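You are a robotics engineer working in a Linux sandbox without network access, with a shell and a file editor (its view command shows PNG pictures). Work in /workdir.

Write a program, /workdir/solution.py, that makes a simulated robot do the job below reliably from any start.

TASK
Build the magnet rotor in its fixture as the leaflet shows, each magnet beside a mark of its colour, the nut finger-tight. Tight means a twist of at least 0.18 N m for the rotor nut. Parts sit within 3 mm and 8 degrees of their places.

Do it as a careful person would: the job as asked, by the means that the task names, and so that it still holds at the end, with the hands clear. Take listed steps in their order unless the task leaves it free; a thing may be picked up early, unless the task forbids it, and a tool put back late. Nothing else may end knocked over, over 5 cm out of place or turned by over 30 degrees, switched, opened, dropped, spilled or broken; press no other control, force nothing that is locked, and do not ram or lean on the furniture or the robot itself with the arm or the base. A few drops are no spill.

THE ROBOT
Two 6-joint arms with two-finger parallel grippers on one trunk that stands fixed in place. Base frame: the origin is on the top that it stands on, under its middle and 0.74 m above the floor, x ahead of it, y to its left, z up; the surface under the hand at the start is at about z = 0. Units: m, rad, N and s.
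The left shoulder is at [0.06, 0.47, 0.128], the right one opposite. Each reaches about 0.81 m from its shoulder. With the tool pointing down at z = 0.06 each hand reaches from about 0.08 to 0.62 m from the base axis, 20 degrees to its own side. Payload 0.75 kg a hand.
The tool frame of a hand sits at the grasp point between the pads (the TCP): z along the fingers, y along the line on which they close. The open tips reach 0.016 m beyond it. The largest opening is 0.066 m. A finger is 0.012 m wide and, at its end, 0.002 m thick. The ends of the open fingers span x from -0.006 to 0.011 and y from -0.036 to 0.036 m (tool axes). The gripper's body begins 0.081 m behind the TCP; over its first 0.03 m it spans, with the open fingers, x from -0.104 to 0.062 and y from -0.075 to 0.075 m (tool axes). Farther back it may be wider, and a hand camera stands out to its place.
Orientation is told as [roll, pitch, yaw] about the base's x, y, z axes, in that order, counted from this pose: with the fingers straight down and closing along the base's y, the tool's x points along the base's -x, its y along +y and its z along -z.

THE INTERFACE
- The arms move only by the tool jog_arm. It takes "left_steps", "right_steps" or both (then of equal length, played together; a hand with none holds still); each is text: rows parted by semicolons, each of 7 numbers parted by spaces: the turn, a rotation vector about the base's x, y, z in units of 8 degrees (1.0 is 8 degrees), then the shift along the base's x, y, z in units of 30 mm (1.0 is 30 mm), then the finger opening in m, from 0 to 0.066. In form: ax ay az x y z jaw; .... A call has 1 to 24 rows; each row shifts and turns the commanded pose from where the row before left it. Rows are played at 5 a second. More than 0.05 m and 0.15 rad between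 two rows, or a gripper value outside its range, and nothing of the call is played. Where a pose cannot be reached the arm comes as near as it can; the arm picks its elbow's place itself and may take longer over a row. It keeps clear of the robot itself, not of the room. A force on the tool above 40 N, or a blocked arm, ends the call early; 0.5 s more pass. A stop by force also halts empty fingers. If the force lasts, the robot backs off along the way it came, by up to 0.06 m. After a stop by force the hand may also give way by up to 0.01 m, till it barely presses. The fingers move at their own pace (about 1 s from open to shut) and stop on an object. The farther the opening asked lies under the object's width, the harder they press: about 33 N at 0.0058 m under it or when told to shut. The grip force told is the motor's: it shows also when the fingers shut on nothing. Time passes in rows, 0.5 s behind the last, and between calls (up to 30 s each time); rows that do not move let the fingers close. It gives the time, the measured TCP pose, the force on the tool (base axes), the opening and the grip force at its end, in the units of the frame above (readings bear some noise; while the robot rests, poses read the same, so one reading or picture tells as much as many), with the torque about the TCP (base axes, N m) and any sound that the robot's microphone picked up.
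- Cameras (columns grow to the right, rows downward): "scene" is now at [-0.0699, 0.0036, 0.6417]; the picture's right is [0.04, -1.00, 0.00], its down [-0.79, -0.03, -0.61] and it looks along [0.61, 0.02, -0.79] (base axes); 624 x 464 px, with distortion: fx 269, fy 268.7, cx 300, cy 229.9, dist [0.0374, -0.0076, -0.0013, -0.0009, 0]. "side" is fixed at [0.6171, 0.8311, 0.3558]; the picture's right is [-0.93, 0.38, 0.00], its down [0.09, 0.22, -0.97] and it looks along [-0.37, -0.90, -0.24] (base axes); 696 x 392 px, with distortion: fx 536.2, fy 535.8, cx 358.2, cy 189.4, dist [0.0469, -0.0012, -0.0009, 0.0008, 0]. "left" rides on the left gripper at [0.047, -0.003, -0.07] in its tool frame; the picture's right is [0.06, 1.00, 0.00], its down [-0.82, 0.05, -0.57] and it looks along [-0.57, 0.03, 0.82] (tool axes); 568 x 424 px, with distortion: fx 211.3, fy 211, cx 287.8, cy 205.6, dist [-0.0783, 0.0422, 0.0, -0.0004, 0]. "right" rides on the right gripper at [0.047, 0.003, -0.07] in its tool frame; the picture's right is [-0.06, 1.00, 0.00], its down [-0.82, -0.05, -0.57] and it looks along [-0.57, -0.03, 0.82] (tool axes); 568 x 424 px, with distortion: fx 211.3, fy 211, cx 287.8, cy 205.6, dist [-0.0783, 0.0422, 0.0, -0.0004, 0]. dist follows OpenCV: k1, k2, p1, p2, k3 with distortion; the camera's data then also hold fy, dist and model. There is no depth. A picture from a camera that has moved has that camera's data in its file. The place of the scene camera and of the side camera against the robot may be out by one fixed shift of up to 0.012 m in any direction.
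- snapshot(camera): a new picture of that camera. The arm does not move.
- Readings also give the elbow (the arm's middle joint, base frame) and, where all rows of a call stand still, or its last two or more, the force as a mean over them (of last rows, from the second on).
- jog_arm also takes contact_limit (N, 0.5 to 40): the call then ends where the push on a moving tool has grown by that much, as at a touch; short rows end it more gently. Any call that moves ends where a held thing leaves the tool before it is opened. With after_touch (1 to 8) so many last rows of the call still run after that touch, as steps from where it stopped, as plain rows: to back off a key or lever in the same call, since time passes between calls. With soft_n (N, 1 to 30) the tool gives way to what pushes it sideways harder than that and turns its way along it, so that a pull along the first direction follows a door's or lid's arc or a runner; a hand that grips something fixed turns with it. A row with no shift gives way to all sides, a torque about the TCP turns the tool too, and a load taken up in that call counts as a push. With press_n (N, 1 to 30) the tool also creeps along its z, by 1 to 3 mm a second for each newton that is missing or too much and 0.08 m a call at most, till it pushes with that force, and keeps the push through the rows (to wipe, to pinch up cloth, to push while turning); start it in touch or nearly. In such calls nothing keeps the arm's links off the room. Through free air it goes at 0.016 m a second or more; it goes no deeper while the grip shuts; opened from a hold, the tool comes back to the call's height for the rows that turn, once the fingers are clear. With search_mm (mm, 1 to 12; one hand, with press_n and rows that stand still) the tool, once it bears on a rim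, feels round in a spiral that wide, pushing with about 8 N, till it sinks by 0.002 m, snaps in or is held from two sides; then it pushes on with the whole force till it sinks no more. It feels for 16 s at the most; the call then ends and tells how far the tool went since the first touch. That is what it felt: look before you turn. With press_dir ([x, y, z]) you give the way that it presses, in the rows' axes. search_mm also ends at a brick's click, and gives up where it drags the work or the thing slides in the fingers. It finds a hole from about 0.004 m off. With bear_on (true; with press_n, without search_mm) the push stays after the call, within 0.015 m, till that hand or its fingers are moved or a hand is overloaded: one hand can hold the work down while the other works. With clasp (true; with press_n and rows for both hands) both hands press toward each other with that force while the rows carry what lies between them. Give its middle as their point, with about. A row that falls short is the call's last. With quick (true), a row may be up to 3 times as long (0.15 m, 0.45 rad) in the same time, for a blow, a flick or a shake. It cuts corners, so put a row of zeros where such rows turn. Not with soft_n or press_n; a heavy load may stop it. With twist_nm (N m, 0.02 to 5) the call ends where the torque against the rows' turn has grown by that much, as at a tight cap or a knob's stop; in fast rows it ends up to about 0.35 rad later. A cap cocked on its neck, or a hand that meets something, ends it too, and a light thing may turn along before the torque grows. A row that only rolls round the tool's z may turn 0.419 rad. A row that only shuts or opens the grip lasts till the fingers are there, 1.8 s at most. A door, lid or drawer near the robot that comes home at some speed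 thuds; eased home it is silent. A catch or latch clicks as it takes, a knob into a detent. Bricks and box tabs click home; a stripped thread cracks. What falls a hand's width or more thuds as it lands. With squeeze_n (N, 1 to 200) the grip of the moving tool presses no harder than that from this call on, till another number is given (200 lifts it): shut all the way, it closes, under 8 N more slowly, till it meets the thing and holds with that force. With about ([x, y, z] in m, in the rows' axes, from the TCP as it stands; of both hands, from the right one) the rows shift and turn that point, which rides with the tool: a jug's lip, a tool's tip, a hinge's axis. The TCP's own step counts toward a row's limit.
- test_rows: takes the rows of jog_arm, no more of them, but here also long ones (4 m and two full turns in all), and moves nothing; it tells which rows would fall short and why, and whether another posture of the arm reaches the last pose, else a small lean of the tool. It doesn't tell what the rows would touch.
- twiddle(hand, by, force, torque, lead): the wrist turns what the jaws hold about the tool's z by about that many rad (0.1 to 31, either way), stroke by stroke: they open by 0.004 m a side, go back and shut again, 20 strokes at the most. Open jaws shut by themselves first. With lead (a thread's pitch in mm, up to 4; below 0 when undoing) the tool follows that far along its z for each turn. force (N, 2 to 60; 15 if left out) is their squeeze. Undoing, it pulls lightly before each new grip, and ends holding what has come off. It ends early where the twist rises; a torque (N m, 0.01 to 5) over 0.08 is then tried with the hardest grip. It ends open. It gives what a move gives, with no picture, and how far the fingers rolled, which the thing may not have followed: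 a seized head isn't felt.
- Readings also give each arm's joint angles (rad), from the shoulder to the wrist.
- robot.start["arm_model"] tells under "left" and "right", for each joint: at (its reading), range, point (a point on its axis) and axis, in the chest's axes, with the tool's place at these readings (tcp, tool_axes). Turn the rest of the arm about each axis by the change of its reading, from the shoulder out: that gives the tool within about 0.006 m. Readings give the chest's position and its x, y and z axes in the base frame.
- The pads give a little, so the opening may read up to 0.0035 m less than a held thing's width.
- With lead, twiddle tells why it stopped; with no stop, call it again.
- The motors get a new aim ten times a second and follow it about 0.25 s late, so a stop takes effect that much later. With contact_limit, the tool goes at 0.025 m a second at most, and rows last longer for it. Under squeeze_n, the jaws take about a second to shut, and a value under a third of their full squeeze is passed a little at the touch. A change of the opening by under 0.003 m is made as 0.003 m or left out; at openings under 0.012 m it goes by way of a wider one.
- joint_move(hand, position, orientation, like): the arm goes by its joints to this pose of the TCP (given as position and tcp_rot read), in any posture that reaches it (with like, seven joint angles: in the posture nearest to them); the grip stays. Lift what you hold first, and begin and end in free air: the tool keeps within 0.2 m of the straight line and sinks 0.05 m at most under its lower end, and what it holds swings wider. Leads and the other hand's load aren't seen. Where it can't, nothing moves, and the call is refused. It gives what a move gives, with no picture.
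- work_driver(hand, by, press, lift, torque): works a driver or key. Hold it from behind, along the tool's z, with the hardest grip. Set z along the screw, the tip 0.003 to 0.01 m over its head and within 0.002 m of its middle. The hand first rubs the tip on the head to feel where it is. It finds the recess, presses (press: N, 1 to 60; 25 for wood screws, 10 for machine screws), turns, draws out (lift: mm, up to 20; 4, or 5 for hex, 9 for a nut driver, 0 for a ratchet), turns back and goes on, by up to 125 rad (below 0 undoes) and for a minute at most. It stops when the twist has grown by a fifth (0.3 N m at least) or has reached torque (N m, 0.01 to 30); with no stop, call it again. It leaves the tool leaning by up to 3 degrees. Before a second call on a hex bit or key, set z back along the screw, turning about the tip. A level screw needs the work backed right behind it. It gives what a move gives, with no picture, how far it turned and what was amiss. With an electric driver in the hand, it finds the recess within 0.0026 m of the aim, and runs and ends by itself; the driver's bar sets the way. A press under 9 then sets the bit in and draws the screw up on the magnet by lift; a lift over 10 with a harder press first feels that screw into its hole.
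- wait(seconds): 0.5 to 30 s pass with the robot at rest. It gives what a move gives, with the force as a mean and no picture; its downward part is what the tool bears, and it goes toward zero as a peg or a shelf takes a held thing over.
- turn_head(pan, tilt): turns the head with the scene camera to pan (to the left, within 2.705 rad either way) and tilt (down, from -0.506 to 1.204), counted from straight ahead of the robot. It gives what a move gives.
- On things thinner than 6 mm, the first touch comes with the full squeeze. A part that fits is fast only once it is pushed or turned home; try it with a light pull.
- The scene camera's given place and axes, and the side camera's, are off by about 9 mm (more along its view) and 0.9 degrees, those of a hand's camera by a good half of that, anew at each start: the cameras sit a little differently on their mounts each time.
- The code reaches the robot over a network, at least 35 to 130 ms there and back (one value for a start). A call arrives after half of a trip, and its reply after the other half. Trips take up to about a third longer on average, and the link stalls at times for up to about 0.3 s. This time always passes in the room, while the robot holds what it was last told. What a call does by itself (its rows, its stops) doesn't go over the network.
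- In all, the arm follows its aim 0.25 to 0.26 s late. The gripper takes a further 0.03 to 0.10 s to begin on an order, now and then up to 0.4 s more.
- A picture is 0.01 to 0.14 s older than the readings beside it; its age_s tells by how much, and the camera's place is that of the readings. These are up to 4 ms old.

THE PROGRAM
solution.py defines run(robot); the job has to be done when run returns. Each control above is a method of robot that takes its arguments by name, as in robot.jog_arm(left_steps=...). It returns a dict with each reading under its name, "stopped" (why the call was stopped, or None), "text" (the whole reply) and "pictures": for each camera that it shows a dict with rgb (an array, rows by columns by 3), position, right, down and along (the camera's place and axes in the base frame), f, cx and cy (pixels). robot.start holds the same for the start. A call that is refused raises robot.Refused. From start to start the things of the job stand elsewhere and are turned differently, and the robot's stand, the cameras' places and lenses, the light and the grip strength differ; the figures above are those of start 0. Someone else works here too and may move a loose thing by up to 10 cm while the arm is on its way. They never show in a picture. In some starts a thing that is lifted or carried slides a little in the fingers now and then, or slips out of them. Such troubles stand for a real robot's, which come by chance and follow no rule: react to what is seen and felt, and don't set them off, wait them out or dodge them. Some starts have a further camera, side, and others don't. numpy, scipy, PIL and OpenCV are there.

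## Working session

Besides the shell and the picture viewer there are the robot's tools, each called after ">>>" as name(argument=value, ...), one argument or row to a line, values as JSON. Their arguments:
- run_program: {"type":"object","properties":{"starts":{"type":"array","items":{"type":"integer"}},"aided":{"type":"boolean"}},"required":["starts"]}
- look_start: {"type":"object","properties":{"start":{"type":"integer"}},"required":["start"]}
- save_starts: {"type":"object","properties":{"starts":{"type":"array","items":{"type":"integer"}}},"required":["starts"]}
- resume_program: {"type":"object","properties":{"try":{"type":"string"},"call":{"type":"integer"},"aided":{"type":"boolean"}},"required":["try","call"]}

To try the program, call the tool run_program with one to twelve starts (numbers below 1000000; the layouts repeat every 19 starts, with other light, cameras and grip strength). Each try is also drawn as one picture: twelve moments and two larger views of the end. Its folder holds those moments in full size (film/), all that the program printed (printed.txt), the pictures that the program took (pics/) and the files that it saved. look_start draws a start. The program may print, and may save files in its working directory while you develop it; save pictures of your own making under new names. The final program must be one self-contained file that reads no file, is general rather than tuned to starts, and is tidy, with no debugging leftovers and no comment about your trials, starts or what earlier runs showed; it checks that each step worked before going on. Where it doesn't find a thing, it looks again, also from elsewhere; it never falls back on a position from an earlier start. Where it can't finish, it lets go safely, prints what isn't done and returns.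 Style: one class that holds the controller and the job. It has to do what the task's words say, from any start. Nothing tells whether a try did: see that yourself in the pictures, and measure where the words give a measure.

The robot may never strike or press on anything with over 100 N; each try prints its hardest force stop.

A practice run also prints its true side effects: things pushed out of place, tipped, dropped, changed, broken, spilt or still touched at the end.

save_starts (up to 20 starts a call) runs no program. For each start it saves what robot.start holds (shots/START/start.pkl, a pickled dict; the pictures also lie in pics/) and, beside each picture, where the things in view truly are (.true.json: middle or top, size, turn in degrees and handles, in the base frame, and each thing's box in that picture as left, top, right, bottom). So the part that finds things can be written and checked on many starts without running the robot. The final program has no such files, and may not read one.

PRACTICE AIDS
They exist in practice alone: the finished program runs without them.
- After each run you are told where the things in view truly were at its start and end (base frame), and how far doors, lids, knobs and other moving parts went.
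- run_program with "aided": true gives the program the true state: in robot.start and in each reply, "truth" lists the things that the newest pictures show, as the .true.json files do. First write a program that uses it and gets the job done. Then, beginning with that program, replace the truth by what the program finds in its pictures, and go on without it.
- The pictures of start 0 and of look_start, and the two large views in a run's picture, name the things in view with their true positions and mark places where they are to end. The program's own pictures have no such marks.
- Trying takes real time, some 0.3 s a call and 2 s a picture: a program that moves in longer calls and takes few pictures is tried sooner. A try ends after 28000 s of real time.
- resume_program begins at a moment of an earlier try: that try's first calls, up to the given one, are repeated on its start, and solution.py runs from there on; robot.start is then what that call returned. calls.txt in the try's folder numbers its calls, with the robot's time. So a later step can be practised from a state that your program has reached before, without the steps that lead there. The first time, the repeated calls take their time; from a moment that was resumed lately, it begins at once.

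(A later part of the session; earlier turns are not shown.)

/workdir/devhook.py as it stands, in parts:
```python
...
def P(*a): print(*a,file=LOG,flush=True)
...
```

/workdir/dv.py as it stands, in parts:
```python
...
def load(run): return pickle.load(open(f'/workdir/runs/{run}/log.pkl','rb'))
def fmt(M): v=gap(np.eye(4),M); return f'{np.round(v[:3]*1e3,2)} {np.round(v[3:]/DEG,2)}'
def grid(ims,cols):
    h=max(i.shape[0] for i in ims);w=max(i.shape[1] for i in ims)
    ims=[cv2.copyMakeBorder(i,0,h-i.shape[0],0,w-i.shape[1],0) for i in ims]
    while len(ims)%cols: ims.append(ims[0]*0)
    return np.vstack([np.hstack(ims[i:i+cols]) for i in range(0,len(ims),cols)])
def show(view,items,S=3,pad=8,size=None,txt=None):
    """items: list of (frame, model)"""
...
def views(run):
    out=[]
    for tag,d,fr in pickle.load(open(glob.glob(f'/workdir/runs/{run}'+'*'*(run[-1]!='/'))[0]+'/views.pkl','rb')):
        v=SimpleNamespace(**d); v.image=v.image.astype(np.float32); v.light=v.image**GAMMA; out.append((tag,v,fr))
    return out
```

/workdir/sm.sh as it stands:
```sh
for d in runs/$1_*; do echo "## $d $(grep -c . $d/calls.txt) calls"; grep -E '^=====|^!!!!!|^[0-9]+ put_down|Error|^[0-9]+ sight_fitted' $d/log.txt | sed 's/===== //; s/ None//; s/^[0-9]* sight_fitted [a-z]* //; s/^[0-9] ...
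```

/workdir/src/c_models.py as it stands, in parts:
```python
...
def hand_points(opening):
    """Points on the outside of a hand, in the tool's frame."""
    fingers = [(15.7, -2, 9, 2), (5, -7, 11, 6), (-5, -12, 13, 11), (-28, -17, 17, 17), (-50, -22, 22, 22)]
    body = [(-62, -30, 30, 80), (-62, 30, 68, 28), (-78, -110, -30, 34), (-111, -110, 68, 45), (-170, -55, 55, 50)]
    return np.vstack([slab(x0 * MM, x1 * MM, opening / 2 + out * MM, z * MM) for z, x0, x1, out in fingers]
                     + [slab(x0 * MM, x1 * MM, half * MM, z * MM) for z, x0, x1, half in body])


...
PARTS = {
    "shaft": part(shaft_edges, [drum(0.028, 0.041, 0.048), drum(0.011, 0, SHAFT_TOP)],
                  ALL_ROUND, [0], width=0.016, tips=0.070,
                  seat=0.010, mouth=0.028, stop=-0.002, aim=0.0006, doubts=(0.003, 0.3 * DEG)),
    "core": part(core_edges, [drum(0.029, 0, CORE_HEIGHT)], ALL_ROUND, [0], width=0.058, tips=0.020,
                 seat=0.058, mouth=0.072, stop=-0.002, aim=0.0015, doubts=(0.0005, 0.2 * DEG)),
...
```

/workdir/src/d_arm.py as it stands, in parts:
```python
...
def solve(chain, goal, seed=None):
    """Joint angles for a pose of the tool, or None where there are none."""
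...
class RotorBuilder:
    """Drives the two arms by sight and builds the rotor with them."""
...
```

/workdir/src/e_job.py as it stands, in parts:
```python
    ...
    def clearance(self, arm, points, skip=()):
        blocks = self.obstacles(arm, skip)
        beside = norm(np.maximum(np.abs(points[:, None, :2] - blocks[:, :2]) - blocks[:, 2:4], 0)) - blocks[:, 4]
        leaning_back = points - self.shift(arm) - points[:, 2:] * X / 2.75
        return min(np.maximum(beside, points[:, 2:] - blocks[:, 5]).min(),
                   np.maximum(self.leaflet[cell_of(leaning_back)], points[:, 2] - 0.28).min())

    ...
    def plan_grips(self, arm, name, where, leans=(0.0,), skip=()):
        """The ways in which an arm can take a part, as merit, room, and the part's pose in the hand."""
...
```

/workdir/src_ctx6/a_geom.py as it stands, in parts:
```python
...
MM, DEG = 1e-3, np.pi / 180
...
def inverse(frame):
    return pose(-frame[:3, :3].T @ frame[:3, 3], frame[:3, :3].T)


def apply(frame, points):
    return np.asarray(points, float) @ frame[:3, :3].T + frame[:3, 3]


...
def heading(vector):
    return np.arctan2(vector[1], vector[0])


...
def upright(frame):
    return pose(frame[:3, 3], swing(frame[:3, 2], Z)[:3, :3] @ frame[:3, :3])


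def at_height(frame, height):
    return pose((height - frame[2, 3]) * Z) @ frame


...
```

```bash
cd /workdir && sh sm.sh 035 | cut -c1-900; sed -n '/===== ring/,/===== nut/p' runs/035_start37/log.txt | cut -c1-230 | grep -v '^   jump' | head -70
```

```text
## runs/035_start31 1261 calls
shaft [0] h1.9;core [2] h2.2;red 1 [4];put_down h0.0;red 3 [6];put_down h0.0;red 5 [8];!!!!! the right arm row 6: the held thing left the tool [fetch];red 5 [9];!!!!! the red is no longer where it was [fetch, pick_magnet, close_in];red 5 [10];!!!!! the fingers did not close on the red [fetch, pick_magnet, grasp];red 5 [11];put_down;red 5 [12] h2.0;blue 0 [13];put_down h-2.0;blue 2 [15];put_down h-2.0;blue 4 [17];put_down h0.0;ring [19] h1.9;nut [21];!!!!! the left arm row 8: the force on the tool passed its limit at 40 N [fetch, pick_loose, close_in];nut [22];!!!!! the fingers did not close on the nut [fetch, pick_loose, grasp];nut [23];put_down h10.5 h5.4 h5.1 h6.3 h5.6 h4.1 h1.9 h1.3;nut [24] h2.3;

## runs/035_start32 699 calls
shaft [0] h-0.6;core [2] h-1.2;red 1 [4] h2.0;red 3 [6] h2.0;red 5 [8] h2.0;blue 0 [10] h2.0;blue 2 [12] h-2.0;blue 4 [14] h2.0;ring [16] h-2.1;nut [18] h10.4 h9.0 h8.1 h7.1 h5.8 h4.5 h2.8 h1.7 h1.7;

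## runs/035_start33 1000 calls
shaft [0] h-0.8;core [2] h-1.2;red 1 [4];!!!!! the right arm row 5: the held thing left the tool [fetch];red 1 [5];put_down;red 1 [6] h2.0;red 3 [7];put_down h2.0;red 5 [9] h2.0;blue 0 [11];put_down h-2.0;blue 2 [13];put_down h2.0;blue 4 [15];put_down h2.0;ring [17];put_down h-2.5;nut [19] h11.3 h9.4 h7.9 h6.5 h5.0 h4.0 h2.8 h1.4 h1.6;

## runs/035_start35 792 calls
shaft [0] h-0.1;core [2];put_down h-1.1;red 1 [4] h2.0;red 3 [6] h2.0;red 5 [8] h2.0;blue 0 [10] h2.0;blue 2 [12] h0.0;blue 4 [14] h-2.0;ring [16];put_down h-1.2;nut [18] h9.8 h8.8 h7.5 h5.7 h4.8 h4.0 h2.4 h0.8 h2.0;

## runs/035_start36 825 calls
shaft [0] h-0.3;core [2] h0.2;red 1 [4] h2.0;red 3 [6] h0.0;red 5 [8];put_down h2.0;blue 0 [10] h0.0;blue 2 [12] h-2.0;blue 4 [14] h2.0;ring [16] h-0.3;nut [18] h10.9 h9.3 h8.6 h6.9 h6.1 h4.4 h2.3 h1.4 h2.8;

## runs/035_start37 1582 calls
shaft [0] h1.2;core [2] h-0.1;red 1 [4];put_down h2.0;red 3 [6] h0.0;red 5 [8] h2.0;blue 0 [10] h2.0;blue 2 [12] h-2.0;blue 4 [14];!!!!! the right arm row 3: the held thing left the tool [fetch];blue 4 [15];!!!!! the fingers did not close on the blue [fetch, pick_magnet, grasp];blue 4 [16];!!!!! the fingers did not close on the blue [fetch, pick_magnet, grasp];blue 4 [17];blue 4 [18] h-2.0;ring [19];!!!!! the ring is no longer where it was [fetch, pick_loose, close_in];ring [20];!!!!! the ring does not go in [mount];ring [21];put_down hNONE hNONE hNONE;!!!!! the ring does not go in [mount];ring [22];put_down hNONE h-3.7;nut [23];put_down;!!!!! the right arm row 4: the held thing left the tool [mount];nut [24] h19.3 h17.9 h15.4 h17.2 h16.7 h14.1 h17.0 h15.0 h16.7;!!!!! the nut does not run down [tighten];nut [25] h17.1;!!!!! the fingers did not close on the nut [regrip, grasp];nut [26] h1

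===== ring None [19]
756 survey fixture[302  -4] tray[ 265 -204] stand[292 168] ring[130 128] nut[314 -88]
756 plan_pick ring left direct=True lean 0
765 sight #117 l ring_edges q0.97 [ 3.1 -2.2 -0.5] [-0.4 -0.1 -0.1]
765 plan_pick ring left direct=True lean 0
770 sight #118 l ring_edges q0.00 NONE [151.6 125.5  -0.5] [-0.  -0.  -0.1]
!!!!! the ring is no longer where it was ['fp2', 'advance', 'fetch', 'pick_loose', 'close_in']
===== ring None [20]
783 survey fixture[302  -4] tray[ 265 -204] stand[292 168] ring[190  92] nut[314 -88]
783 plan_pick ring left direct=True lean 0
792 sight #119 l ring_edges q0.99 [ 1.2 -1.2  0.5] [ 0.2  0.1 -0. ]
792 plan_pick ring left direct=True lean 0
798 sight #120 l ring_edges q0.87 [-0.2  1.7 -0.8] [-0.6 -0.5  0.1]
799 sight #121 l ring_edges q0.87 [ 0.   1.5 -0.1] [-0.9 -0.2 -0. ]
801 sink None (-0.7,1.7,11.0|3) (-0.5,-0.7,9.2|4) (-0.2,-1.2,7.3|3) F3 e1.81
805 sink None (-0.2,-1.2,7.3|3) (-0.3,-0.3,5.4|4) (-0.4,0.5,3.4|4) (-0.6,0.3,1.0|4) (-0.3,-0.3,-0.8|6) F6 e1.82
809 held #122 ring q0.80 w55.0 [ 0.3 -1.2  0.5] [ 0.1 -1.7 -0. ]
816 held #123 ring q0.65 w55.0 [ 0.1 -0.9  0.4] [ 4.4  1.7 -0.1]
816 sight #124 l rotor_edges8() q0.96 [ 0.2 -0.   0. ] [-0. -0. -0.]
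819 held #125 ring q0.66 w55.0 [0.2 2.3 2.2] [-0.7 -0.9  0. ]
819 sight #126 l rotor_edges8() q0.97 [-0.5 -0.4 -0.3] [0.  0.  0.1]
825 sink ring (-0.7,0.4,37.5|2) (-0.4,0.2,36.0|2) (-0.4,0.1,34.9|-1) (0.7,0.0,35.4|0) (0.0,-0.2,34.6|2) (-0.3,-0.0,32.5|1) F19 e0.85
828 sink ring (-0.3,-0.0,32.5|1) (0.1,-0.8,32.2|2) (-0.3,-0.3,28.9|2) (-0.3,0.3,26.3|2) F20 e0.87
844 sink ring (-0.3,0.3,26.3|2) (-1.0,0.6,21.3|1) (-0.5,-0.1,19.8|0) (-0.2,0.1,16.4|1) (-0.6,0.5,11.0|-0) (-0.6,0.5,8.7|1) (-0.7,0.4,4.8|1) (-0.8,0.2,3.9|4) (-0.7,0.4,4.2|5) (-0.6,0.2,4.3|6) (-0.7,0.5,4.3|9) (-0.5,0.2,4.4|8) (-0.2
848 held #127 ring q0.66 w55.0 [0.1 0.2 0.1] [ 1.9 -0.1  0. ]
848 sight #128 l rotor_edges8() q0.96 [-0.9 -0.5  0.2] [0.2 0.1 0.2]
850 held #129 ring q0.66 w55.0 [0.1 0.1 0.4] [ 0.4 -0.7  0. ]
850 sight #130 l rotor_edges8() q0.95 [-0.6 -0.2 -0.1] [0.1 0.1 0.2]
854 sink ring (1.2,0.6,39.9|1) (0.7,0.3,37.7|2) (0.4,-0.2,36.5|2) (-0.1,0.5,33.7|2) F21 e0.87
860 sink ring (-0.1,0.5,33.7|2) (0.2,0.0,33.6|1) (-0.3,0.5,29.7|-0) (-0.1,0.2,30.0|-1) (-0.0,-0.2,28.7|1) (0.1,-0.5,28.2|2) (-0.3,0.2,25.0|2) F19 e0.91
875 sink ring (-0.3,0.2,25.0|2) (-0.1,-0.3,22.4|2) (-0.7,0.3,17.0|-1) (-0.5,-0.3,15.1|1) (-1.1,0.7,8.9|1) (-0.8,0.2,8.4|4) (-0.9,0.4,5.1|2) (-0.9,0.3,4.5|7) (-0.9,0.4,4.6|9) (-0.8,0.4,4.6|10) ~(-1.2,0.8,5.0|-3) (-0.9,0.3,5.1|1) (-
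878 held #131 ring q0.66 w55.0 [0.2 0.3 0.4] [ 0.1 -0.3  0. ]
878 sight #132 l rotor_edges8() q0.93 [-0.5 -0.2  0.1] [ 0.1 -0.   0.1]
880 held #133 ring q0.62 w55.0 [-0.4 -0.5 -0.9] [-0.4  0.8 -0.1]
880 sight #134 l rotor_edges8() q0.96 [0.  0.1 0. ] [ 0.  0. -0.]
881 sink ring (-1.0,-0.6,37.0|2) (-0.8,-0.8,34.3|2) F15 e0.91
886 sink ring (-0.8,-0.8,34.3|2) (0.2,-0.7,32.9|2) (0.1,-0.3,30.5|1) (-0.1,0.2,27.7|2) (-0.1,0.0,27.0|2) (0.1,-0.3,26.2|1) F13 e0.94
902 sink ring (0.1,-0.3,26.2|1) (-0.1,0.1,21.6|0) (0.1,0.3,18.6|2) (0.2,0.3,15.2|1) (0.0,0.4,11.9|1) (-0.1,0.3,8.3|2) (-0.4,0.4,4.3|2) (-0.2,0.1,4.5|7) (-0.2,0.2,4.4|10) (-0.2,0.2,4.6|12) ~(-0.1,0.3,4.7|5) (-0.2,0.3,4.7|8) (-0.1,0
907 held #135 ring q0.68 w55.0 [0.4 0.7 1.1] [ 0.8 -0.4 -0.1]
907 sight #136 l rotor_edges8() q0.96 [-0.5 -0.5  0.1] [ 0.2 -0.1  0.1]
909 held #137 ring q0.61 w55.0 [-0.  -0.1  0. ] [-0.2 -1.   0. ]
909 sight #138 l rotor_edges8() q0.94 [-0.7 -0.3 -0.1] [ 0.2 -0.   0.1]
910 sink ring (0.2,0.1,35.7|-1) (0.4,0.0,34.0|2) F23 e0.90
916 sink ring (0.4,0.0,34.0|2) (0.7,-0.4,34.2|1) (0.4,-0.0,30.8|0) (-0.2,0.0,29.4|0) (-0.5,0.5,26.8|1) (-0.3,-0.0,27.0|1) (-0.4,-0.0,25.7|1) F19 e0.94
934 sink ring (-0.4,-0.0,25.7|1) (-0.6,0.2,21.7|1) (-0.6,-0.0,19.7|0) (-0.6,-0.2,16.9|1) (-0.9,0.6,11.4|-1) (-0.9,0.6,8.9|2) (-0.6,0.2,9.1|6) (-0.6,0.0,9.1|6) (-0.5,-0.0,9.1|8) (-0.8,-0.2,9.2|8) (-0.5,0.2,6.9|2) (-0.3,0.0,6.4|7) (
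939 held #139 ring q0.59 w55.0 [-0.1 -0.2 -0.4] [ 0.1 -0.1  0. ]
939 sight #140 l rotor_edges8() q0.95 [-0.6 -0.3  0.1] [ 0.  -0.2  0.2]
941 held #141 ring q0.61 w55.0 [ 0.  -0.1 -0.1] [ 0.1  0.5 -0. ]
941 sight #142 l rotor_edges8() q0.94 [-0.7 -0.3  0. ] [ 0.1 -0.2  0.2]
943 sink ring (0.8,-0.1,38.9|1) (1.4,-0.5,37.5|2) (0.8,0.7,32.9|1) F22 e0.95
949 sink ring (0.8,0.7,32.9|1) (1.4,0.2,32.8|1) (0.4,0.4,29.6|-1) (0.5,0.1,29.1|2) (-0.4,0.0,27.0|1) (-0.3,-0.1,26.5|1) (-0.2,-0.4,25.9|0) F18 e0.97
965 sink ring (-0.2,-0.4,25.9|0) (-0.5,0.3,20.5|-1) (-0.6,-0.1,18.2|0) (-0.8,0.3,14.9|-1) (-0.5,-0.0,12.7|0) (-0.4,0.2,9.3|-0) (-0.1,0.5,5.9|0) (0.2,0.8,5.4|7) (0.3,0.8,5.5|5) (0.3,0.8,5.6|9) (0.4,0.8,5.6|10) (0.4,0.8,5.6|8) (0.6,
968 held #143 ring q0.63 w55.0 [-0.1 -0.2 -0.3] [-0.1  0.4 -0. ]
968 sight #144 l rotor_edges8() q0.95 [-0.2 -0.2 -0. ] [ 0.1 -0.   0.1]
970 held #145 ring q0.63 w55.0 [0.  0.1 0.2] [ 0.2 -0.3  0. ]
970 sight #146 l rotor_edges8() q0.97 [-0.1  0.  -0.1] [ 0.1 -0.   0. ]
974 sink ring (-0.4,-1.2,42.2|-1) (0.4,-2.3,40.7|2) (0.4,-1.6,37.1|2) (0.0,-0.2,32.0|1) F10 e0.93
978 sink ring (0.0,-0.2,32.0|1) (0.2,-0.4,32.0|2) (0.1,-0.4,29.4|2) (-0.1,-0.2,26.9|2) (0.2,-0.2,26.4|2) F9 e0.95
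991 sink ring (0.2,-0.2,26.4|2) (-0.2,0.5,21.2|0) (0.1,-0.1,18.5|2) (0.3,0.2,15.6|2) (0.2,0.3,11.8|2) (0.1,0.4,8.7|2) (-0.3,0.6,5.3|2) (-0.0,0.5,5.2|10) ~(-0.1,0.9,5.4|1) (-0.2,0.9,5.4|6) (-0.1,0.9,5.4|12) F12 e1.05
995 held #147 ring q0.65 w55.0 [0.1 0.1 0.1] [-0.1 -0.1  0. ]
995 sight #148 l rotor_edges8() q0.96 [-0.3 -0.2  0.1] [ 0.1 -0.   0. ]
997 held #149 ring q0.56 w55.0 [-0.3 -0.4 -0.6] [-0.5  0.1 -0. ]
997 sight #150 l rotor_edges8() q0.91 [-0.1 -0.   0. ] [0.  0.  0.1]
1000 sink ring (-0.8,-1.1,39.4|4) (-0.7,-1.0,36.2|2) (0.2,-0.6,34.2|3) F4 e0.92
1004 sink ring (0.2,-0.6,34.2|3) (0.0,-0.0,31.6|2) (0.0,0.4,28.5|3) (-0.2,0.0,27.4|1) (0.1,-0.3,27.1|2) (-0.3,0.3,23.5|2) F3 e0.96
1017 sink ring (-0.3,0.3,23.5|2) (0.0,0.3,20.8|2) (0.3,-0.1,17.9|2) (0.3,-0.1,15.1|2) (-0.0,0.4,9.7|2) (-0.5,0.1,7.5|6) (-0.3,0.8,4.2|8) (-0.2,0.9,4.2|14) ~(-0.2,1.0,4.4|6) (-0.2,0.9,4.3|8) (-0.1,0.9,4.3|12) F17 e1.04
1020 held #151 ring q0.59 w55.0 [0.3 0.2 0.4] [ 0.3 -0.5  0. ]
1020 sight #152 l rotor_edges8() q0.95 [-0.  -0.2 -0.1] [ 0.1 -0.1  0. ]
1022 held #153 ring q0.63 w55.0 [-0.2 -0.5 -0.8] [-1.4 -1.1  0.2]
1022 sight #154 l rotor_edges8() q0.94 [-0.3 -0.2  0.1] [ 0.1 -0.   0. ]
```

```bash
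cd /workdir && sed -n '/===== ring None \[21/,/===== nut/p' runs/035_start37/log.txt | cut -c1-150 | grep -v '^   jump\|rotor_edges8()\|sink ring ([^ ]*[23][0-9]\.[0-9]|' | head -48; cat > t22.py <<'E'
from dv import *
import sys
V=views(sys.argv[1]); ims=[]
for i in map(int,sys.argv[3:]):
    t,v,fr=V[i]; name=sys.argv[2]
    ims.append(show(v,[(fr[0],PARTS[name].edges)] if name in PARTS else [(fr[0],partial(rotor_edges,built=name.split(',')))],3,30,380,f'{i} {t}'))
cv2.imwrite('v/a.png',grid(ims,3))
E
python t22.py 035_start37 ring 121 122 123 125 127 153
```

```text
===== ring None [21]
1058 held #155 ring q0.67 w55.0 [-0.4 -1.7 -3. ] [-2.5  3.8  0. ]
1069 sink ring (-1.4,0.8,9.2|-0) (-1.5,0.9,8.0|0) (-1.1,0.5,6.7|0) (-0.6,0.2,5.5|1) (-0.7,-0.2,3.4|2) (-0.7,-0.6,2.1|0) (-0.4,-1.8,1.6|3) (-0.3,-2.0,-
1076 put_down {'nut': array([314., -88.]), 'ring': array([160.,  -2.])}
1080 sight #156 l rotor_edges81 q0.91 [-0.  -0.2  0. ] [ 0.  0. -0.]
1080 sight_fitted ring h NONE
1083 sight #157 l rotor_edges81 q0.89 [ 0.  -0.3  0. ] [ 0.   0.1 -0.1]
1083 sight_fitted ring h NONE
1086 sight #158 l rotor_edges81 q0.93 [ 0.1 -0.3  0. ] [ 0.1  0.  -0.1]
1086 sight_fitted ring h NONE
1096 survey fixture[302  -4] tray[ 265 -204] stand[292 168] ring[156  -2] nut[314 -88]
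1096 plan_pick ring right direct=True lean 0
1104 sight #159 r ring_edges q0.81 [-3.5 -1.2  1.1] [-0.3  0.8 -0.1]
1104 plan_pick ring right direct=True lean 0
1109 sight #160 r ring_edges q0.85 [ 3.7 -0.2 -4.8] [ 0.1 -0.3  0. ]
1111 sight #161 r ring_edges q0.78 [ 2.1 -0.9 -2.1] [1.2 0.2 0.1]
1114 sink None (-2.1,-1.6,14.0|4) (-1.9,-0.4,10.5|4) (-0.7,0.3,7.5|4) F4 e1.45
1118 sink None (-0.7,0.3,7.5|4) (-0.3,-0.6,4.3|4) (-0.1,-0.6,2.5|3) (-0.0,0.1,0.9|3) (0.2,0.4,-0.2|5) F5 e1.46
1121 held #162 ring q0.80 w55.0 [-0.1  0.1  0.5] [-1.4  2.6  0. ]
1128 held #163 ring q0.72 w55.0 [-0.7 -0.4  1.4] [-1.1  1.8 -0. ]
1130 held #165 ring q0.59 w55.0 [ 0.4 -0.4 -0.7] [ 0.6 -0.3  0. ]
1156 held #167 ring q0.76 w55.0 [-0.2  1.1 -0.6] [0.8 4.1 0. ]
1158 held #169 ring q0.79 w55.0 [-0.5 -0.7  1.1] [0.2 1.6 0. ]
1185 held #171 ring q0.87 w55.0 [ 0.4  0.7 -1.3] [0.9 2.4 0. ]
1186 held #173 ring q0.81 w55.0 [-0.7 -0.1  0.8] [-0.5  0.8 -0. ]
1193 sink ring (-1.6,-0.2,41.3|0) (-1.6,0.3,41.8|1) (-1.3,0.6,40.3|1) (-0.5,0.1,39.3|2) (-0.6,-0.1,37.2|1) (-0.6,-0.3,36.0|0) (0.1,0.5,36.0|0) (-0.0,0
1218 held #175 ring q0.78 w55.0 [ 1.  -0.2 -1.6] [1.6 2.5 0. ]
1219 held #177 ring q0.78 w55.0 [-0.5 -0.1  0.6] [0.6 0.7 0. ]
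1248 held #179 ring q0.80 w55.0 [-0.7 -0.3  0.3] [ 0.2  2.2 -0. ]
1250 held #181 ring q0.78 w55.0 [ 0.8  0.4 -0.7] [-0.4 -0.4 -0. ]
1276 held #183 ring q0.82 w55.0 [-0.5  0.1  0.2] [-0.1  2.3  0. ]
1278 held #185 ring q0.78 w55.0 [-0.3  0.   0.2] [-0.1  0.2  0. ]
1308 held #187 ring q0.80 w55.0 [ 0.1  0.3 -0.4] [-0.6  1.1 -0. ]
1310 held #189 ring q0.78 w55.0 [-0.1 -0.   0.1] [ 0.1  0.3 -0. ]
1340 held #191 ring q0.83 w55.0 [-0.2  0.1 -0.1] [ 0.2  1.1 -0. ]
1341 held #193 ring q0.81 w55.0 [-0.6  0.   0.4] [-0.2  0.3  0. ]
1346 sink ring (-0.1,1.0,42.1|2) (-0.5,0.9,40.9|2) (-0.9,-0.1,37.5|2) (-1.0,0.2,36.8|0) (-1.0,0.3,35.2|2) (-0.8,0.8,34.4|2) F4 e1.40
!!!!! the ring does not go in ['fp2', 'advance', 'mount']
===== ring None [22]
1376 held #195 ring q0.84 w55.0 [ 1.3 -0.1 -1. ] [-0.2 -0.7 -0. ]
1383 sink ring (0.8,-0.5,7.9|1) (0.9,-0.7,6.5|3) (0.6,-0.4,4.7|2) (0.7,-0.0,3.1|3) (0.9,0.2,3.1|7) (1.1,1.4,3.0|8) F8 e1.77
1389 put_down {'nut': array([314., -88.]), 'ring': array([161.,   1.])}
1394 sight #196 r rotor_edges81 q0.70 [ 0.3 -0.3  0.1] [-0.   0.   0.1]
1394 sight_fitted ring h NONE
1397 sight #197 r rotor_edges81 q0.76 [ 0.4  0.1 -0. ] [-0.1 -0.1 -0.1]
1397 sight_fitted ring h -3.7
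===== nut None [23]
```

View /workdir/v/a.png

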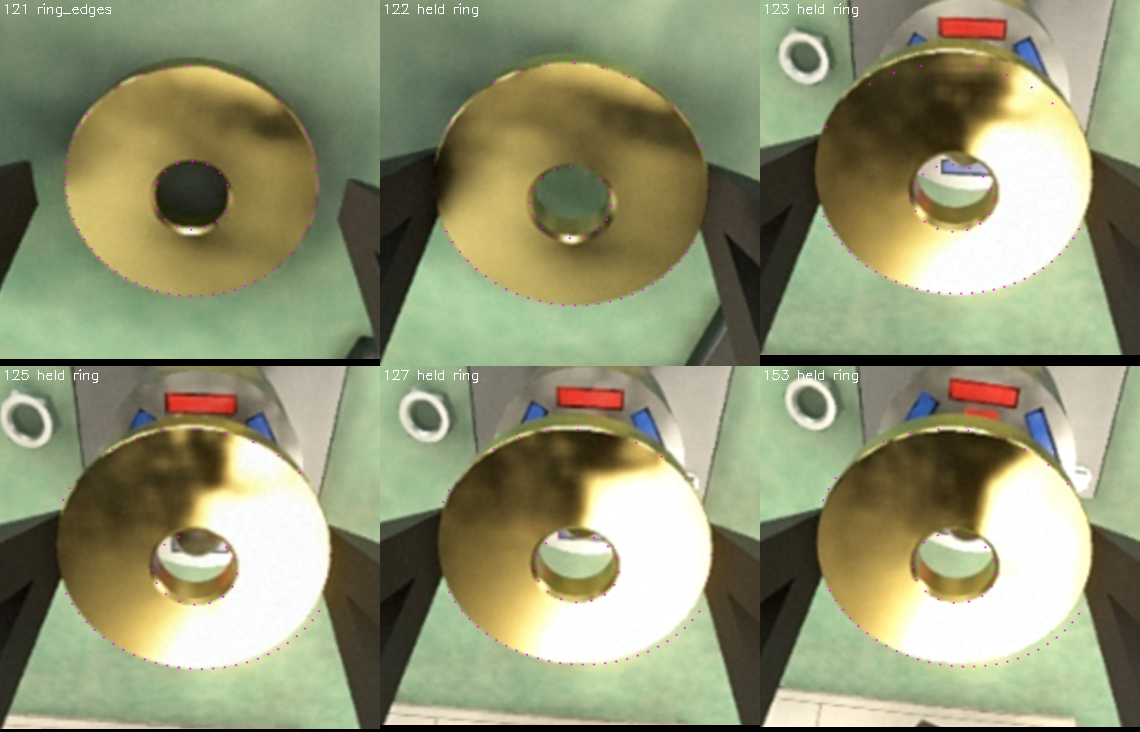

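```bash
cd /workdir && sed -n '/===== blue 4 \[14/,/===== ring/p' runs/035_start37/log.txt | cut -c1-190 | grep -v '^   jump' | head -34; echo; sed -n '/===== nut None \[23/,$p' runs/035_start37/log.txt | cut -c1-330 | grep -v '^   jump' | sed -n '14,32p'
```

```text
===== blue 4 [14]
580 plan_pick blue right direct=True lean 0
590 sight #95 r tray_edges q0.88 [ 7.7 20.2  1.9] [-1.1  0.1 -0.9]
594 sight #96 r magnet_edgesblue0.016 q1.00 [ 1.  -4.5 -7.9] [-0.8  0.4  0. ]
596 sight #97 r magnet_edgesblue0.016 q0.85 [ 2.  -1.4 -5.9] [-0.5  0.3  0.3]
598 sink None (0.1,1.4,14.9|5) (-0.2,1.2,11.1|4) (0.5,-0.3,7.4|5) F5 e2.09
602 sink None (0.5,-0.3,7.4|5) (0.6,-0.5,5.8|5) (-0.1,-0.8,2.7|4) (0.3,-0.4,2.1|5) (0.7,-0.1,0.3|4) F5 e2.10
!!!!! the right arm was stopped: stopped in row 3 (right hand): the held thing left the tool; the commanded pose is now the measured one ['fp2', 'advance', 'fetch', 'glide', 'play']
===== blue 4 [15]
619 survey fixture[302  -4] tray[ 267 -200] stand[292 168] ring[132 128] nut[314 -88]
619 plan_pick blue right direct=True lean 0
625 sight #98 r tray_edges q0.94 [ -4.7 -19.   -0.7] [ 0.4  0.1 -0.2]
630 sight #99 r magnet_edgesblue0.016 q0.50 [-9.   1.5 -2.4] [ 0.1 -0.1 -0.4]
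632 sight #100 r magnet_edgesblue0.016 q0.73 [  2.6   0.9 -12.3] [ 0.1  0.  -1. ]
634 sink None (2.0,-0.9,14.8|5) (-0.1,0.7,10.8|4) (-0.1,0.4,7.0|4) F4 e1.90
638 sink None (-0.1,0.4,7.0|4) (-0.1,-0.2,4.9|4) (0.1,0.0,3.6|4) (0.2,0.3,2.2|4) (0.2,0.2,0.4|4) F4 e1.91
!!!!! the fingers did not close on the blue ['fp2', 'advance', 'fetch', 'pick_magnet', 'grasp']
===== blue 4 [16]
654 survey fixture[302  -4] tray[ 263 -218] stand[292 168] ring[132 128] nut[314 -86]
654 plan_pick blue right direct=True lean 0
660 sight #101 r tray_edges q0.97 [-0.8 -2.9 -0.7] [ 0.4 -0.2 -0.3]
665 sight #102 r magnet_edgesblue0.016 q0.73 [-11.7   1.3  13.4] [-5.2 -0.8 -0.6]
667 sight #103 r magnet_edgesblue0.016 q0.73 [-0.9 -3.5 -6.1] [-3.1  0.1  1.4]
669 sink None (3.6,0.9,14.9|4) (1.8,0.5,11.4|4) (-0.1,1.1,6.8|5) F5 e2.04
673 sink None (-0.1,1.1,6.8|5) (-0.7,1.1,4.8|5) (-0.6,0.4,3.2|3) (0.2,0.6,0.7|4) (0.0,0.2,0.3|4) F4 e2.05
!!!!! the fingers did not close on the blue ['fp2', 'advance', 'fetch', 'pick_magnet', 'grasp']
===== blue 4 [17]
689 survey fixture[302  -4] tray[ 262 -221] stand[292 168] ring[132 128] nut[314 -88]
689 plan_pick blue right direct=True lean 0
695 sight #104 r tray_edges q0.89 [ 2.8 17.5  1.9] [-0.7  0.1 -0.4]
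698 sight #105 r magnet_edgesblue0.016 q1.00 [ 3.3 -3.2 -9.2] [ 0.9 -0.5 -1.3]
700 sight #106 r magnet_edgesblue0.016 q0.82 [ 2.3 -0.3 -6.6] [ 0.4  0.2 -0.3]
702 sink None (0.9,0.5,14.4|5) (0.5,-1.0,9.4|3) (1.1,-0.5,8.3|4) F4 e2.09
707 sink None (1.1,-0.5,8.3|4) (0.9,-0.4,6.5|4) (0.7,-0.6,4.6|4) (0.2,-0.9,2.5|4) (0.2,0.0,0.8|5) (-0.0,-0.3,-1.1|5) F5 e2.11

1466 survey fixture[302  -4] tray[ 265 -204] stand[292 168] ring[161   1] nut[ 400 -120]
1466 plan_pick nut right direct=True lean 0
1473 sight #203 r nut_edges q0.72 [-6.1 -2.7  1. ] [-0.4 -0.8  0. ]
1473 plan_pick nut right direct=True lean 0
1478 sight #204 r nut_edges q0.75 [ 3.2  1.9 -3.8] [-0.7  1.7  0. ]
1480 sight #205 r nut_edges q0.62 [ 1.4 -0.  -2.4] [-0.1 -0.2 -0. ]
1484 sink None (-0.5,0.1,16.8|2) (-0.3,-0.1,11.4|1) (1.4,1.4,9.5|2) (1.4,1.9,8.0|4) F4 e1.35
1489 sink None (1.4,1.9,8.0|4) (0.5,0.7,5.4|3) (0.1,0.2,3.7|3) (0.5,0.6,3.3|4) (0.4,0.5,2.2|4) (0.4,0.8,-0.1|3) F4 e1.37
1492 held #206 nut q0.90 w23.1 [ 1.2 -0.2 -2.9] [-0.4  1.6 -0. ]
1499 held #207 nut q0.94 w23.1 [ 0.1 -0.  -0.2] [ 0.2 -0.6  0. ]
1499 sight #208 r rotor_edges9() q0.77 [-0.4 -0.8 -0.3] [ 0.3 -0.1 -0. ]
1502 held #209 nut q0.90 w23.1 [ 0.3  0.  -0.3] [ 0.2 -0.2  0. ]
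1502 sight #210 r rotor_edges9() q0.72 [-0.  -0.2 -0.1] [ 0.6 -0.3 -0. ]
1503 sink nut (1.3,2.2,26.5|3) (1.0,0.9,25.3|2) F23 e0.90
1504 held #211 nut q0.93 w23.1 [-0.1 -0.1  0.1] [-0.3  0.3 -0. ]
1504 sight #212 r rotor_edges9() q0.76 [0.1 0.  0.1] [ 0.3 -0.1  0. ]
1506 held #213 nut q0.89 w23.1 [-0.1 -0.   0.1] [-0.1  0.1 -0. ]
1506 sight #214 r rotor_edges9() q0.79 [-0.1 -0.1  0. ] [ 0.3 -0.2  0. ]
1513 sink nut (0.1,-0.2,33.9|4) (0.3,0.2,32.3|3) (0.5,0.6,30.9|4) (0.1,-0.1,27.6|2) (0.3,0.3,27.1|3) (0.6,0.7,26.4|3) (0.5,0.7,26.4|6) (0.0,0.0,23.7|4) F18 e0.98
```

```bash
cd /workdir && sed -n '/===== nut None \[21/,$p' runs/035_start31/log.txt | cut -c1-220 | grep -v '^   jump\|roll 1 \|roll -1' | head -62
```

```text
===== nut None [21]
1291 survey fixture[310  52] tray[ 273 -158] stand[304 222] nut[406  24]
1291 plan_pick nut left direct=False lean 17
1299 travel miss [-4.1  4.9 -3.5]
1299 sight #161 l nut_edges q0.62 [-0.1  5.6  1.7] [ 0.   0.3 -0. ]
1299 plan_pick nut left direct=False lean 17
1310 sight #162 l nut_edges q0.85 [-0.5 -1.2 -1. ] [ 0.   0.3 -0. ]
!!!!! the left arm was stopped: stopped in row 8 (left hand): the force on the tool passed its limit at 40 N (the readings are from after the stop); the commanded pose is now the measured one ['fp2', 'advance', 'fetch', 
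===== nut None [22]
1326 survey fixture[310  52] tray[ 273 -158] stand[304 222] nut[406  24]
1326 plan_pick nut right direct=False lean 32
1336 sight #163 r nut_edges q0.75 [ 0.8 -1.7  1. ] [-0.9  0.5  0.2]
1336 plan_pick nut right direct=False lean 32
1345 sight #164 r nut_edges q0.93 [ 2.7  1.5 -2.8] [0.1 0.3 0.1]
1347 sight #165 r nut_edges q0.93 [ 0.9  2.1 -0.9] [-0.3  0.4  0. ]
1349 sink None (14.4,-8.0,22.0|5) (13.7,-7.7,21.5|8) (14.4,-6.7,20.7|10) F12 e1.41
1354 sink None (14.4,-6.7,20.7|10) (14.6,-6.8,20.7|11) (14.4,-6.6,20.4|12) (14.0,-6.5,19.8|12) (13.2,-5.6,19.7|14) (13.0,-5.2,19.8|16) F21 e1.43
!!!!! the fingers did not close on the nut ['fp2', 'advance', 'fetch', 'pick_loose', 'grasp']
===== nut None [23]
1369 survey fixture[310  52] tray[ 273 -158] stand[304 222] nut[406  24]
1369 plan_pick nut left direct=False lean 17
1378 travel miss [-0.1 -5.6 38.6]
1378 sight #166 l nut_edges q0.59 [-1.1  6.6  0.2] [-0.4 -0.1 -0. ]
1378 plan_pick nut left direct=False lean 0
1383 travel miss [ 8.9 -4.7 12. ]
1389 sight #167 l nut_edges q0.80 [ 2.3 -3.2 -0.2] [0.4 0.2 0. ]
1391 sight #168 l nut_edges q0.79 [ 0.3 -0.4 -0.2] [ 0.5 -0.1  0. ]
1394 sink None (-0.4,3.0,14.8|1) (-0.4,0.7,12.5|2) (-0.7,0.6,6.3|0) F17 e0.86
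1399 sink None (-0.7,0.6,6.3|0) (0.1,-0.4,4.6|0) (-0.0,-0.5,3.4|2) (0.8,-1.8,3.3|4) (0.9,-1.8,1.5|4) (-0.2,-0.4,-2.6|2) F8 e0.87
1402 held #169 nut q0.96 w23.1 [ 0.1  0.1 -0.5] [ 0.5  0.2 -0. ]
1419 travel miss [8.1 2.7 1.7]
1422 held #170 nut q0.97 w23.1 [-0.  0. -0.] [0.1 0.1 0. ]
1432 sink nut (0.0,-0.4,11.6|4) (-0.1,-0.0,9.1|4) (-0.2,0.6,7.9|4) (0.1,-0.1,4.9|5) (-0.2,0.6,3.5|4) (-0.2,0.6,1.4|4) (-0.2,1.0,0.4|4) (-0.3,0.8,-0.7|10) (-0.2,0.6,-0.8|14) F14 e1.73
1439 put_down {'nut': array([180.,  61.])}
1446 travel miss [-0.9 -6.2  3.6]
1448 survey fixture[310  52] tray[ 273 -158] stand[304 222] nut[180  62]
1448 plan_pick nut left direct=True lean 0
1460 travel miss [ 0.7 -0.9 19.4]
1460 sight #171 l nut_edges q0.68 [-0.3  4.3 -0.1] [-0.6  0.1 -0. ]
1460 plan_pick nut left direct=True lean 0
1463 travel miss [-1.  -0.9 10.3]
1469 sight #172 l nut_edges q0.76 [-0.4 -0.7  0. ] [ 0.6 -0.1  0. ]
1471 sight #173 l nut_edges q0.81 [-0.3 -0.2 -0.3] [-0.   0.1 -0. ]
1474 sink None (-2.8,4.6,15.9|3) (-2.2,6.5,9.3|3) (-1.1,4.4,6.0|2) F10 e1.71
1480 sink None (-1.1,4.4,6.0|2) (-0.5,2.2,4.3|2) (0.2,0.0,2.3|2) (0.6,-1.0,1.6|4) (1.4,-2.1,1.6|3) (1.0,-1.4,0.6|4) (0.4,-1.1,-2.2|3) F4 e1.71
1484 held #174 nut q0.93 w23.1 [ 0.4  0.6 -0.5] [ 0.8  0.3 -0. ]
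1492 held #175 nut q1.00 w23.1 [-0.1 -0.2 -0.3] [-0.2  0.2  0. ]
1492 sight #176 l rotor_edges9() q0.82 [-0.   0.1 -0. ] [-0. -0. -0.]
1494 held #177 nut q0.93 w23.1 [0.1 0.1 0.2] [-0.  -0.4  0. ]
1494 sight #178 l rotor_edges9() q0.85 [-0.1  0.1 -0.1] [-0.1 -0.   0. ]
1496 sink nut (-1.0,-1.9,29.3|4) (-1.0,-0.6,26.0|3) (-1.3,-0.2,24.3|4) F8 e1.15
1498 held #179 nut q0.97 w23.1 [-0.1 -0.  -0. ] [ 0.2  0.2 -0. ]
1498 sight #180 l rotor_edges9() q0.86 [ 0.  -0.1 -0.2] [-0. -0. -0.]
1499 held #181 nut q0.90 w23.1 [-0.1 -0.1 -0.1] [-0.2  0.3  0. ]
1499 sight #182 l rotor_edges9() q0.85 [-0.  0.  0.] [-0.1 -0.   0. ]
1505 sink nut (1.4,-0.5,32.3|3) (1.1,1.2,29.9|2) (1.3,0.7,29.9|2) (0.3,0.4,27.5|3) (0.4,-0.0,27.0|3) (0.0,0.3,25.1|2) F15 e1.17
1512 sink nut (0.0,0.3,25.1|2) (0.0,-0.2,24.2|2) (0.3,-0.3,23.7|3) (-0.3,0.2,21.4|2) (-0.3,-0.1,20.3|2) (-0.2,-0.1,19.4|2) (-0.0,-0.3,18.5|4) (0.2,-0.3,16.9|4) F10 e1.20
1517 sink nut (0.2,-0.3,16.9|4) (-0.3,1.3,11.8|2) (0.0,0.2,11.8|8) (0.4,-0.2,11.8|10) (0.6,-0.4,11.9|11) (0.5,-0.2,11.9|12) F15 e1.24
1524 sight #183 l rotor_edges91 q0.77 [-0.4  0.1  0.4] [-0.  -0.   0.3]
1524 sight_fitted nut h 10.5
1543 roll 284 True j-2.92 w23.3 M0.07 F[  8.2 -15.    5.6]
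1555 sight #184 l rotor_edges91 q0.75 [ 0.6  1.4 -1. ] [0.1 0.2 0.3]
```

```bash
cd /workdir && cat > t23.py <<'E'
from dv import *
V=views('035_start31'); ims=[]
for i in (161,162,164,165):
    t,v,fr=V[i]; print(i,fmt(fr[2]),np.round(fr[1],2),'nut',fmt(fr[0])); ims.append(show(v,[(fr[0],nut_edges)],1,None,None,f'{i}'))
cv2.imwrite('v/a.png',grid(ims,2))
E
python t23.py; sed -n '/===== nut None \[21/,$p' runs/035_start31/log.txt | head -22 | grep jump; ls runs/035_start31/film
```

```text
161 [399.02  33.61 155.92] [ 83.11 142.84 -12.02] [ 0.9   0.52  1.08  0.04  1.25 -0.24] nut [405.1   31.74   1.7 ] [ 0.05  0.32 -0.01]
162 [403.34  30.62  52.36] [ 25.43 160.3   -4.11] [ 0.98  0.64  1.23 -0.23  1.02  0.68] nut [404.27  30.77   0.66] [  0.07   0.34 -17.31]
164 [397.11  21.2   47.85] [-70.31 133.05  20.42] [ 0.97  0.59  1.41 -0.03  0.58  0.  ] nut [403.01  26.38  -1.76] [ 0.07  0.34 -4.02]
165 [411.91  13.53  40.96] [-53.85 138.73  15.19] [ 0.99  0.62  1.39 -0.29  0.59  0.43] nut [403.27  26.73  -0.94] [ -0.28   0.49 -16.05]
00_0s.png
01_67s.png
02_114s.png
03_214s.png
04_332s.png
05_547s.png
06_649s.png
07_888s.png
08_1093s.png
09_1369s.png
10_1525s.png
11_1769s.png
```

View /workdir/v/a.png

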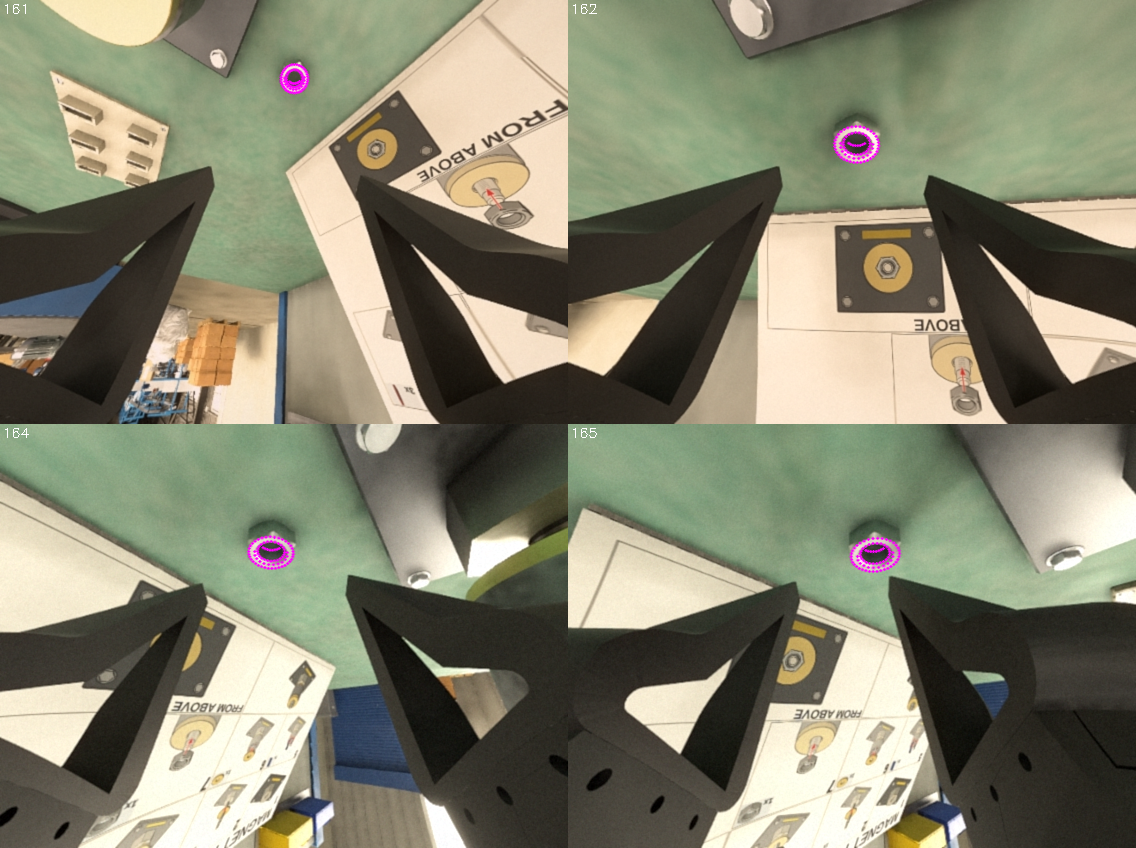

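```bash
cd /workdir && cat >> dv.py <<'E'
def state(run,i):
    import zlib
    call,step,blob=pickle.load(open(f'/workdir/runs/{run}/states.pkl','rb'))[i]
    st,leaf=pickle.loads(zlib.decompress(blob)); b=RotorBuilder.__new__(RotorBuilder); vars(b).update(st); b.leaflet=leaf.astype(np.float32); return b
E
cat > t24.py <<'E'
from dv import *
b=state('035_start31',22); V=views('035_start31')
for i,arm in ((162,b.arms[1]),(164,b.arms[0]),(165,b.arms[0])):
    t,v,fr=V[i]; H=hand_points(.042); P=apply(fr[2],H); r=[b.clearance(arm,p[None],('nut',)) for p in P]; k=np.argmin(r)
    print(i,round(r[k]*1e3,1),H[k]*1e3,np.round(P[k]*1e3),np.round(arm.errors[12:14]*1e3))
    nut=at_height(upright(fr[0]),0)
    if i!=165:
      for m,room,held in b.plan_grips(arm,'nut',nut,(0,.3,-.3,.55,-.55))[:8]:
        T=nut@inverse(held); print('   ',round(m*1e3,1),round(room*1e3,1),'yaw',round(heading(T[:3,1])/DEG-90),'lean',np.round(T[:3,2],2),'e',solve(arm.chain,T)[2].round(2))
E
python t24.py
```

```text
162 -13.2 [ 68.   0. -62.] [324.  57.  90.] [309.  54.]
    -18.8 -2.4 yaw -137 lean [-0.22 -0.2  -0.96] e 0.96
    -21.1 -15.8 yaw -17 lean [ 0.28 -0.09 -0.96] e 1.3
    -24.2 -8.0 yaw 43 lean [-0.22 -0.2  -0.96] e 0.96
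    -24.7 -19.6 yaw -77 lean [ 0.06 -0.29 -0.96] e 1.34
    -25.4 -11.3 yaw -197 lean [-0.  0. -1.] e 0.95
    -26.6 -8.0 yaw 43 lean [-0.38 -0.35 -0.85] e 0.95
    -27.0 -8.0 yaw -137 lean [-0.38 -0.35 -0.85] e 0.95
    -28.2 -21.2 yaw -257 lean [ 0.06 -0.29 -0.96] e 1.36
164 -7.0 [  6.  80. -62.] [310.  35.  97.] [304.  55.]
    -19.1 -10.8 yaw 56 lean [ 0.29  0.43 -0.85] e 1.42
    -20.2 -10.2 yaw 56 lean [ 0.17  0.24 -0.96] e 1.08
    -25.5 -8.0 yaw -64 lean [-0.23  0.47 -0.85] e 0.98
    -25.6 -8.0 yaw -244 lean [-0.23  0.47 -0.85] e 0.97
    -38.3 -21.4 yaw -4 lean [ 0.52 -0.04 -0.85] e 0.99
    -43.7 -26.8 yaw -184 lean [ 0.52 -0.04 -0.85] e 1.0
165 -5.7 [ 18.  80. -62.] [322.  40.  83.] [304.  55.]
```

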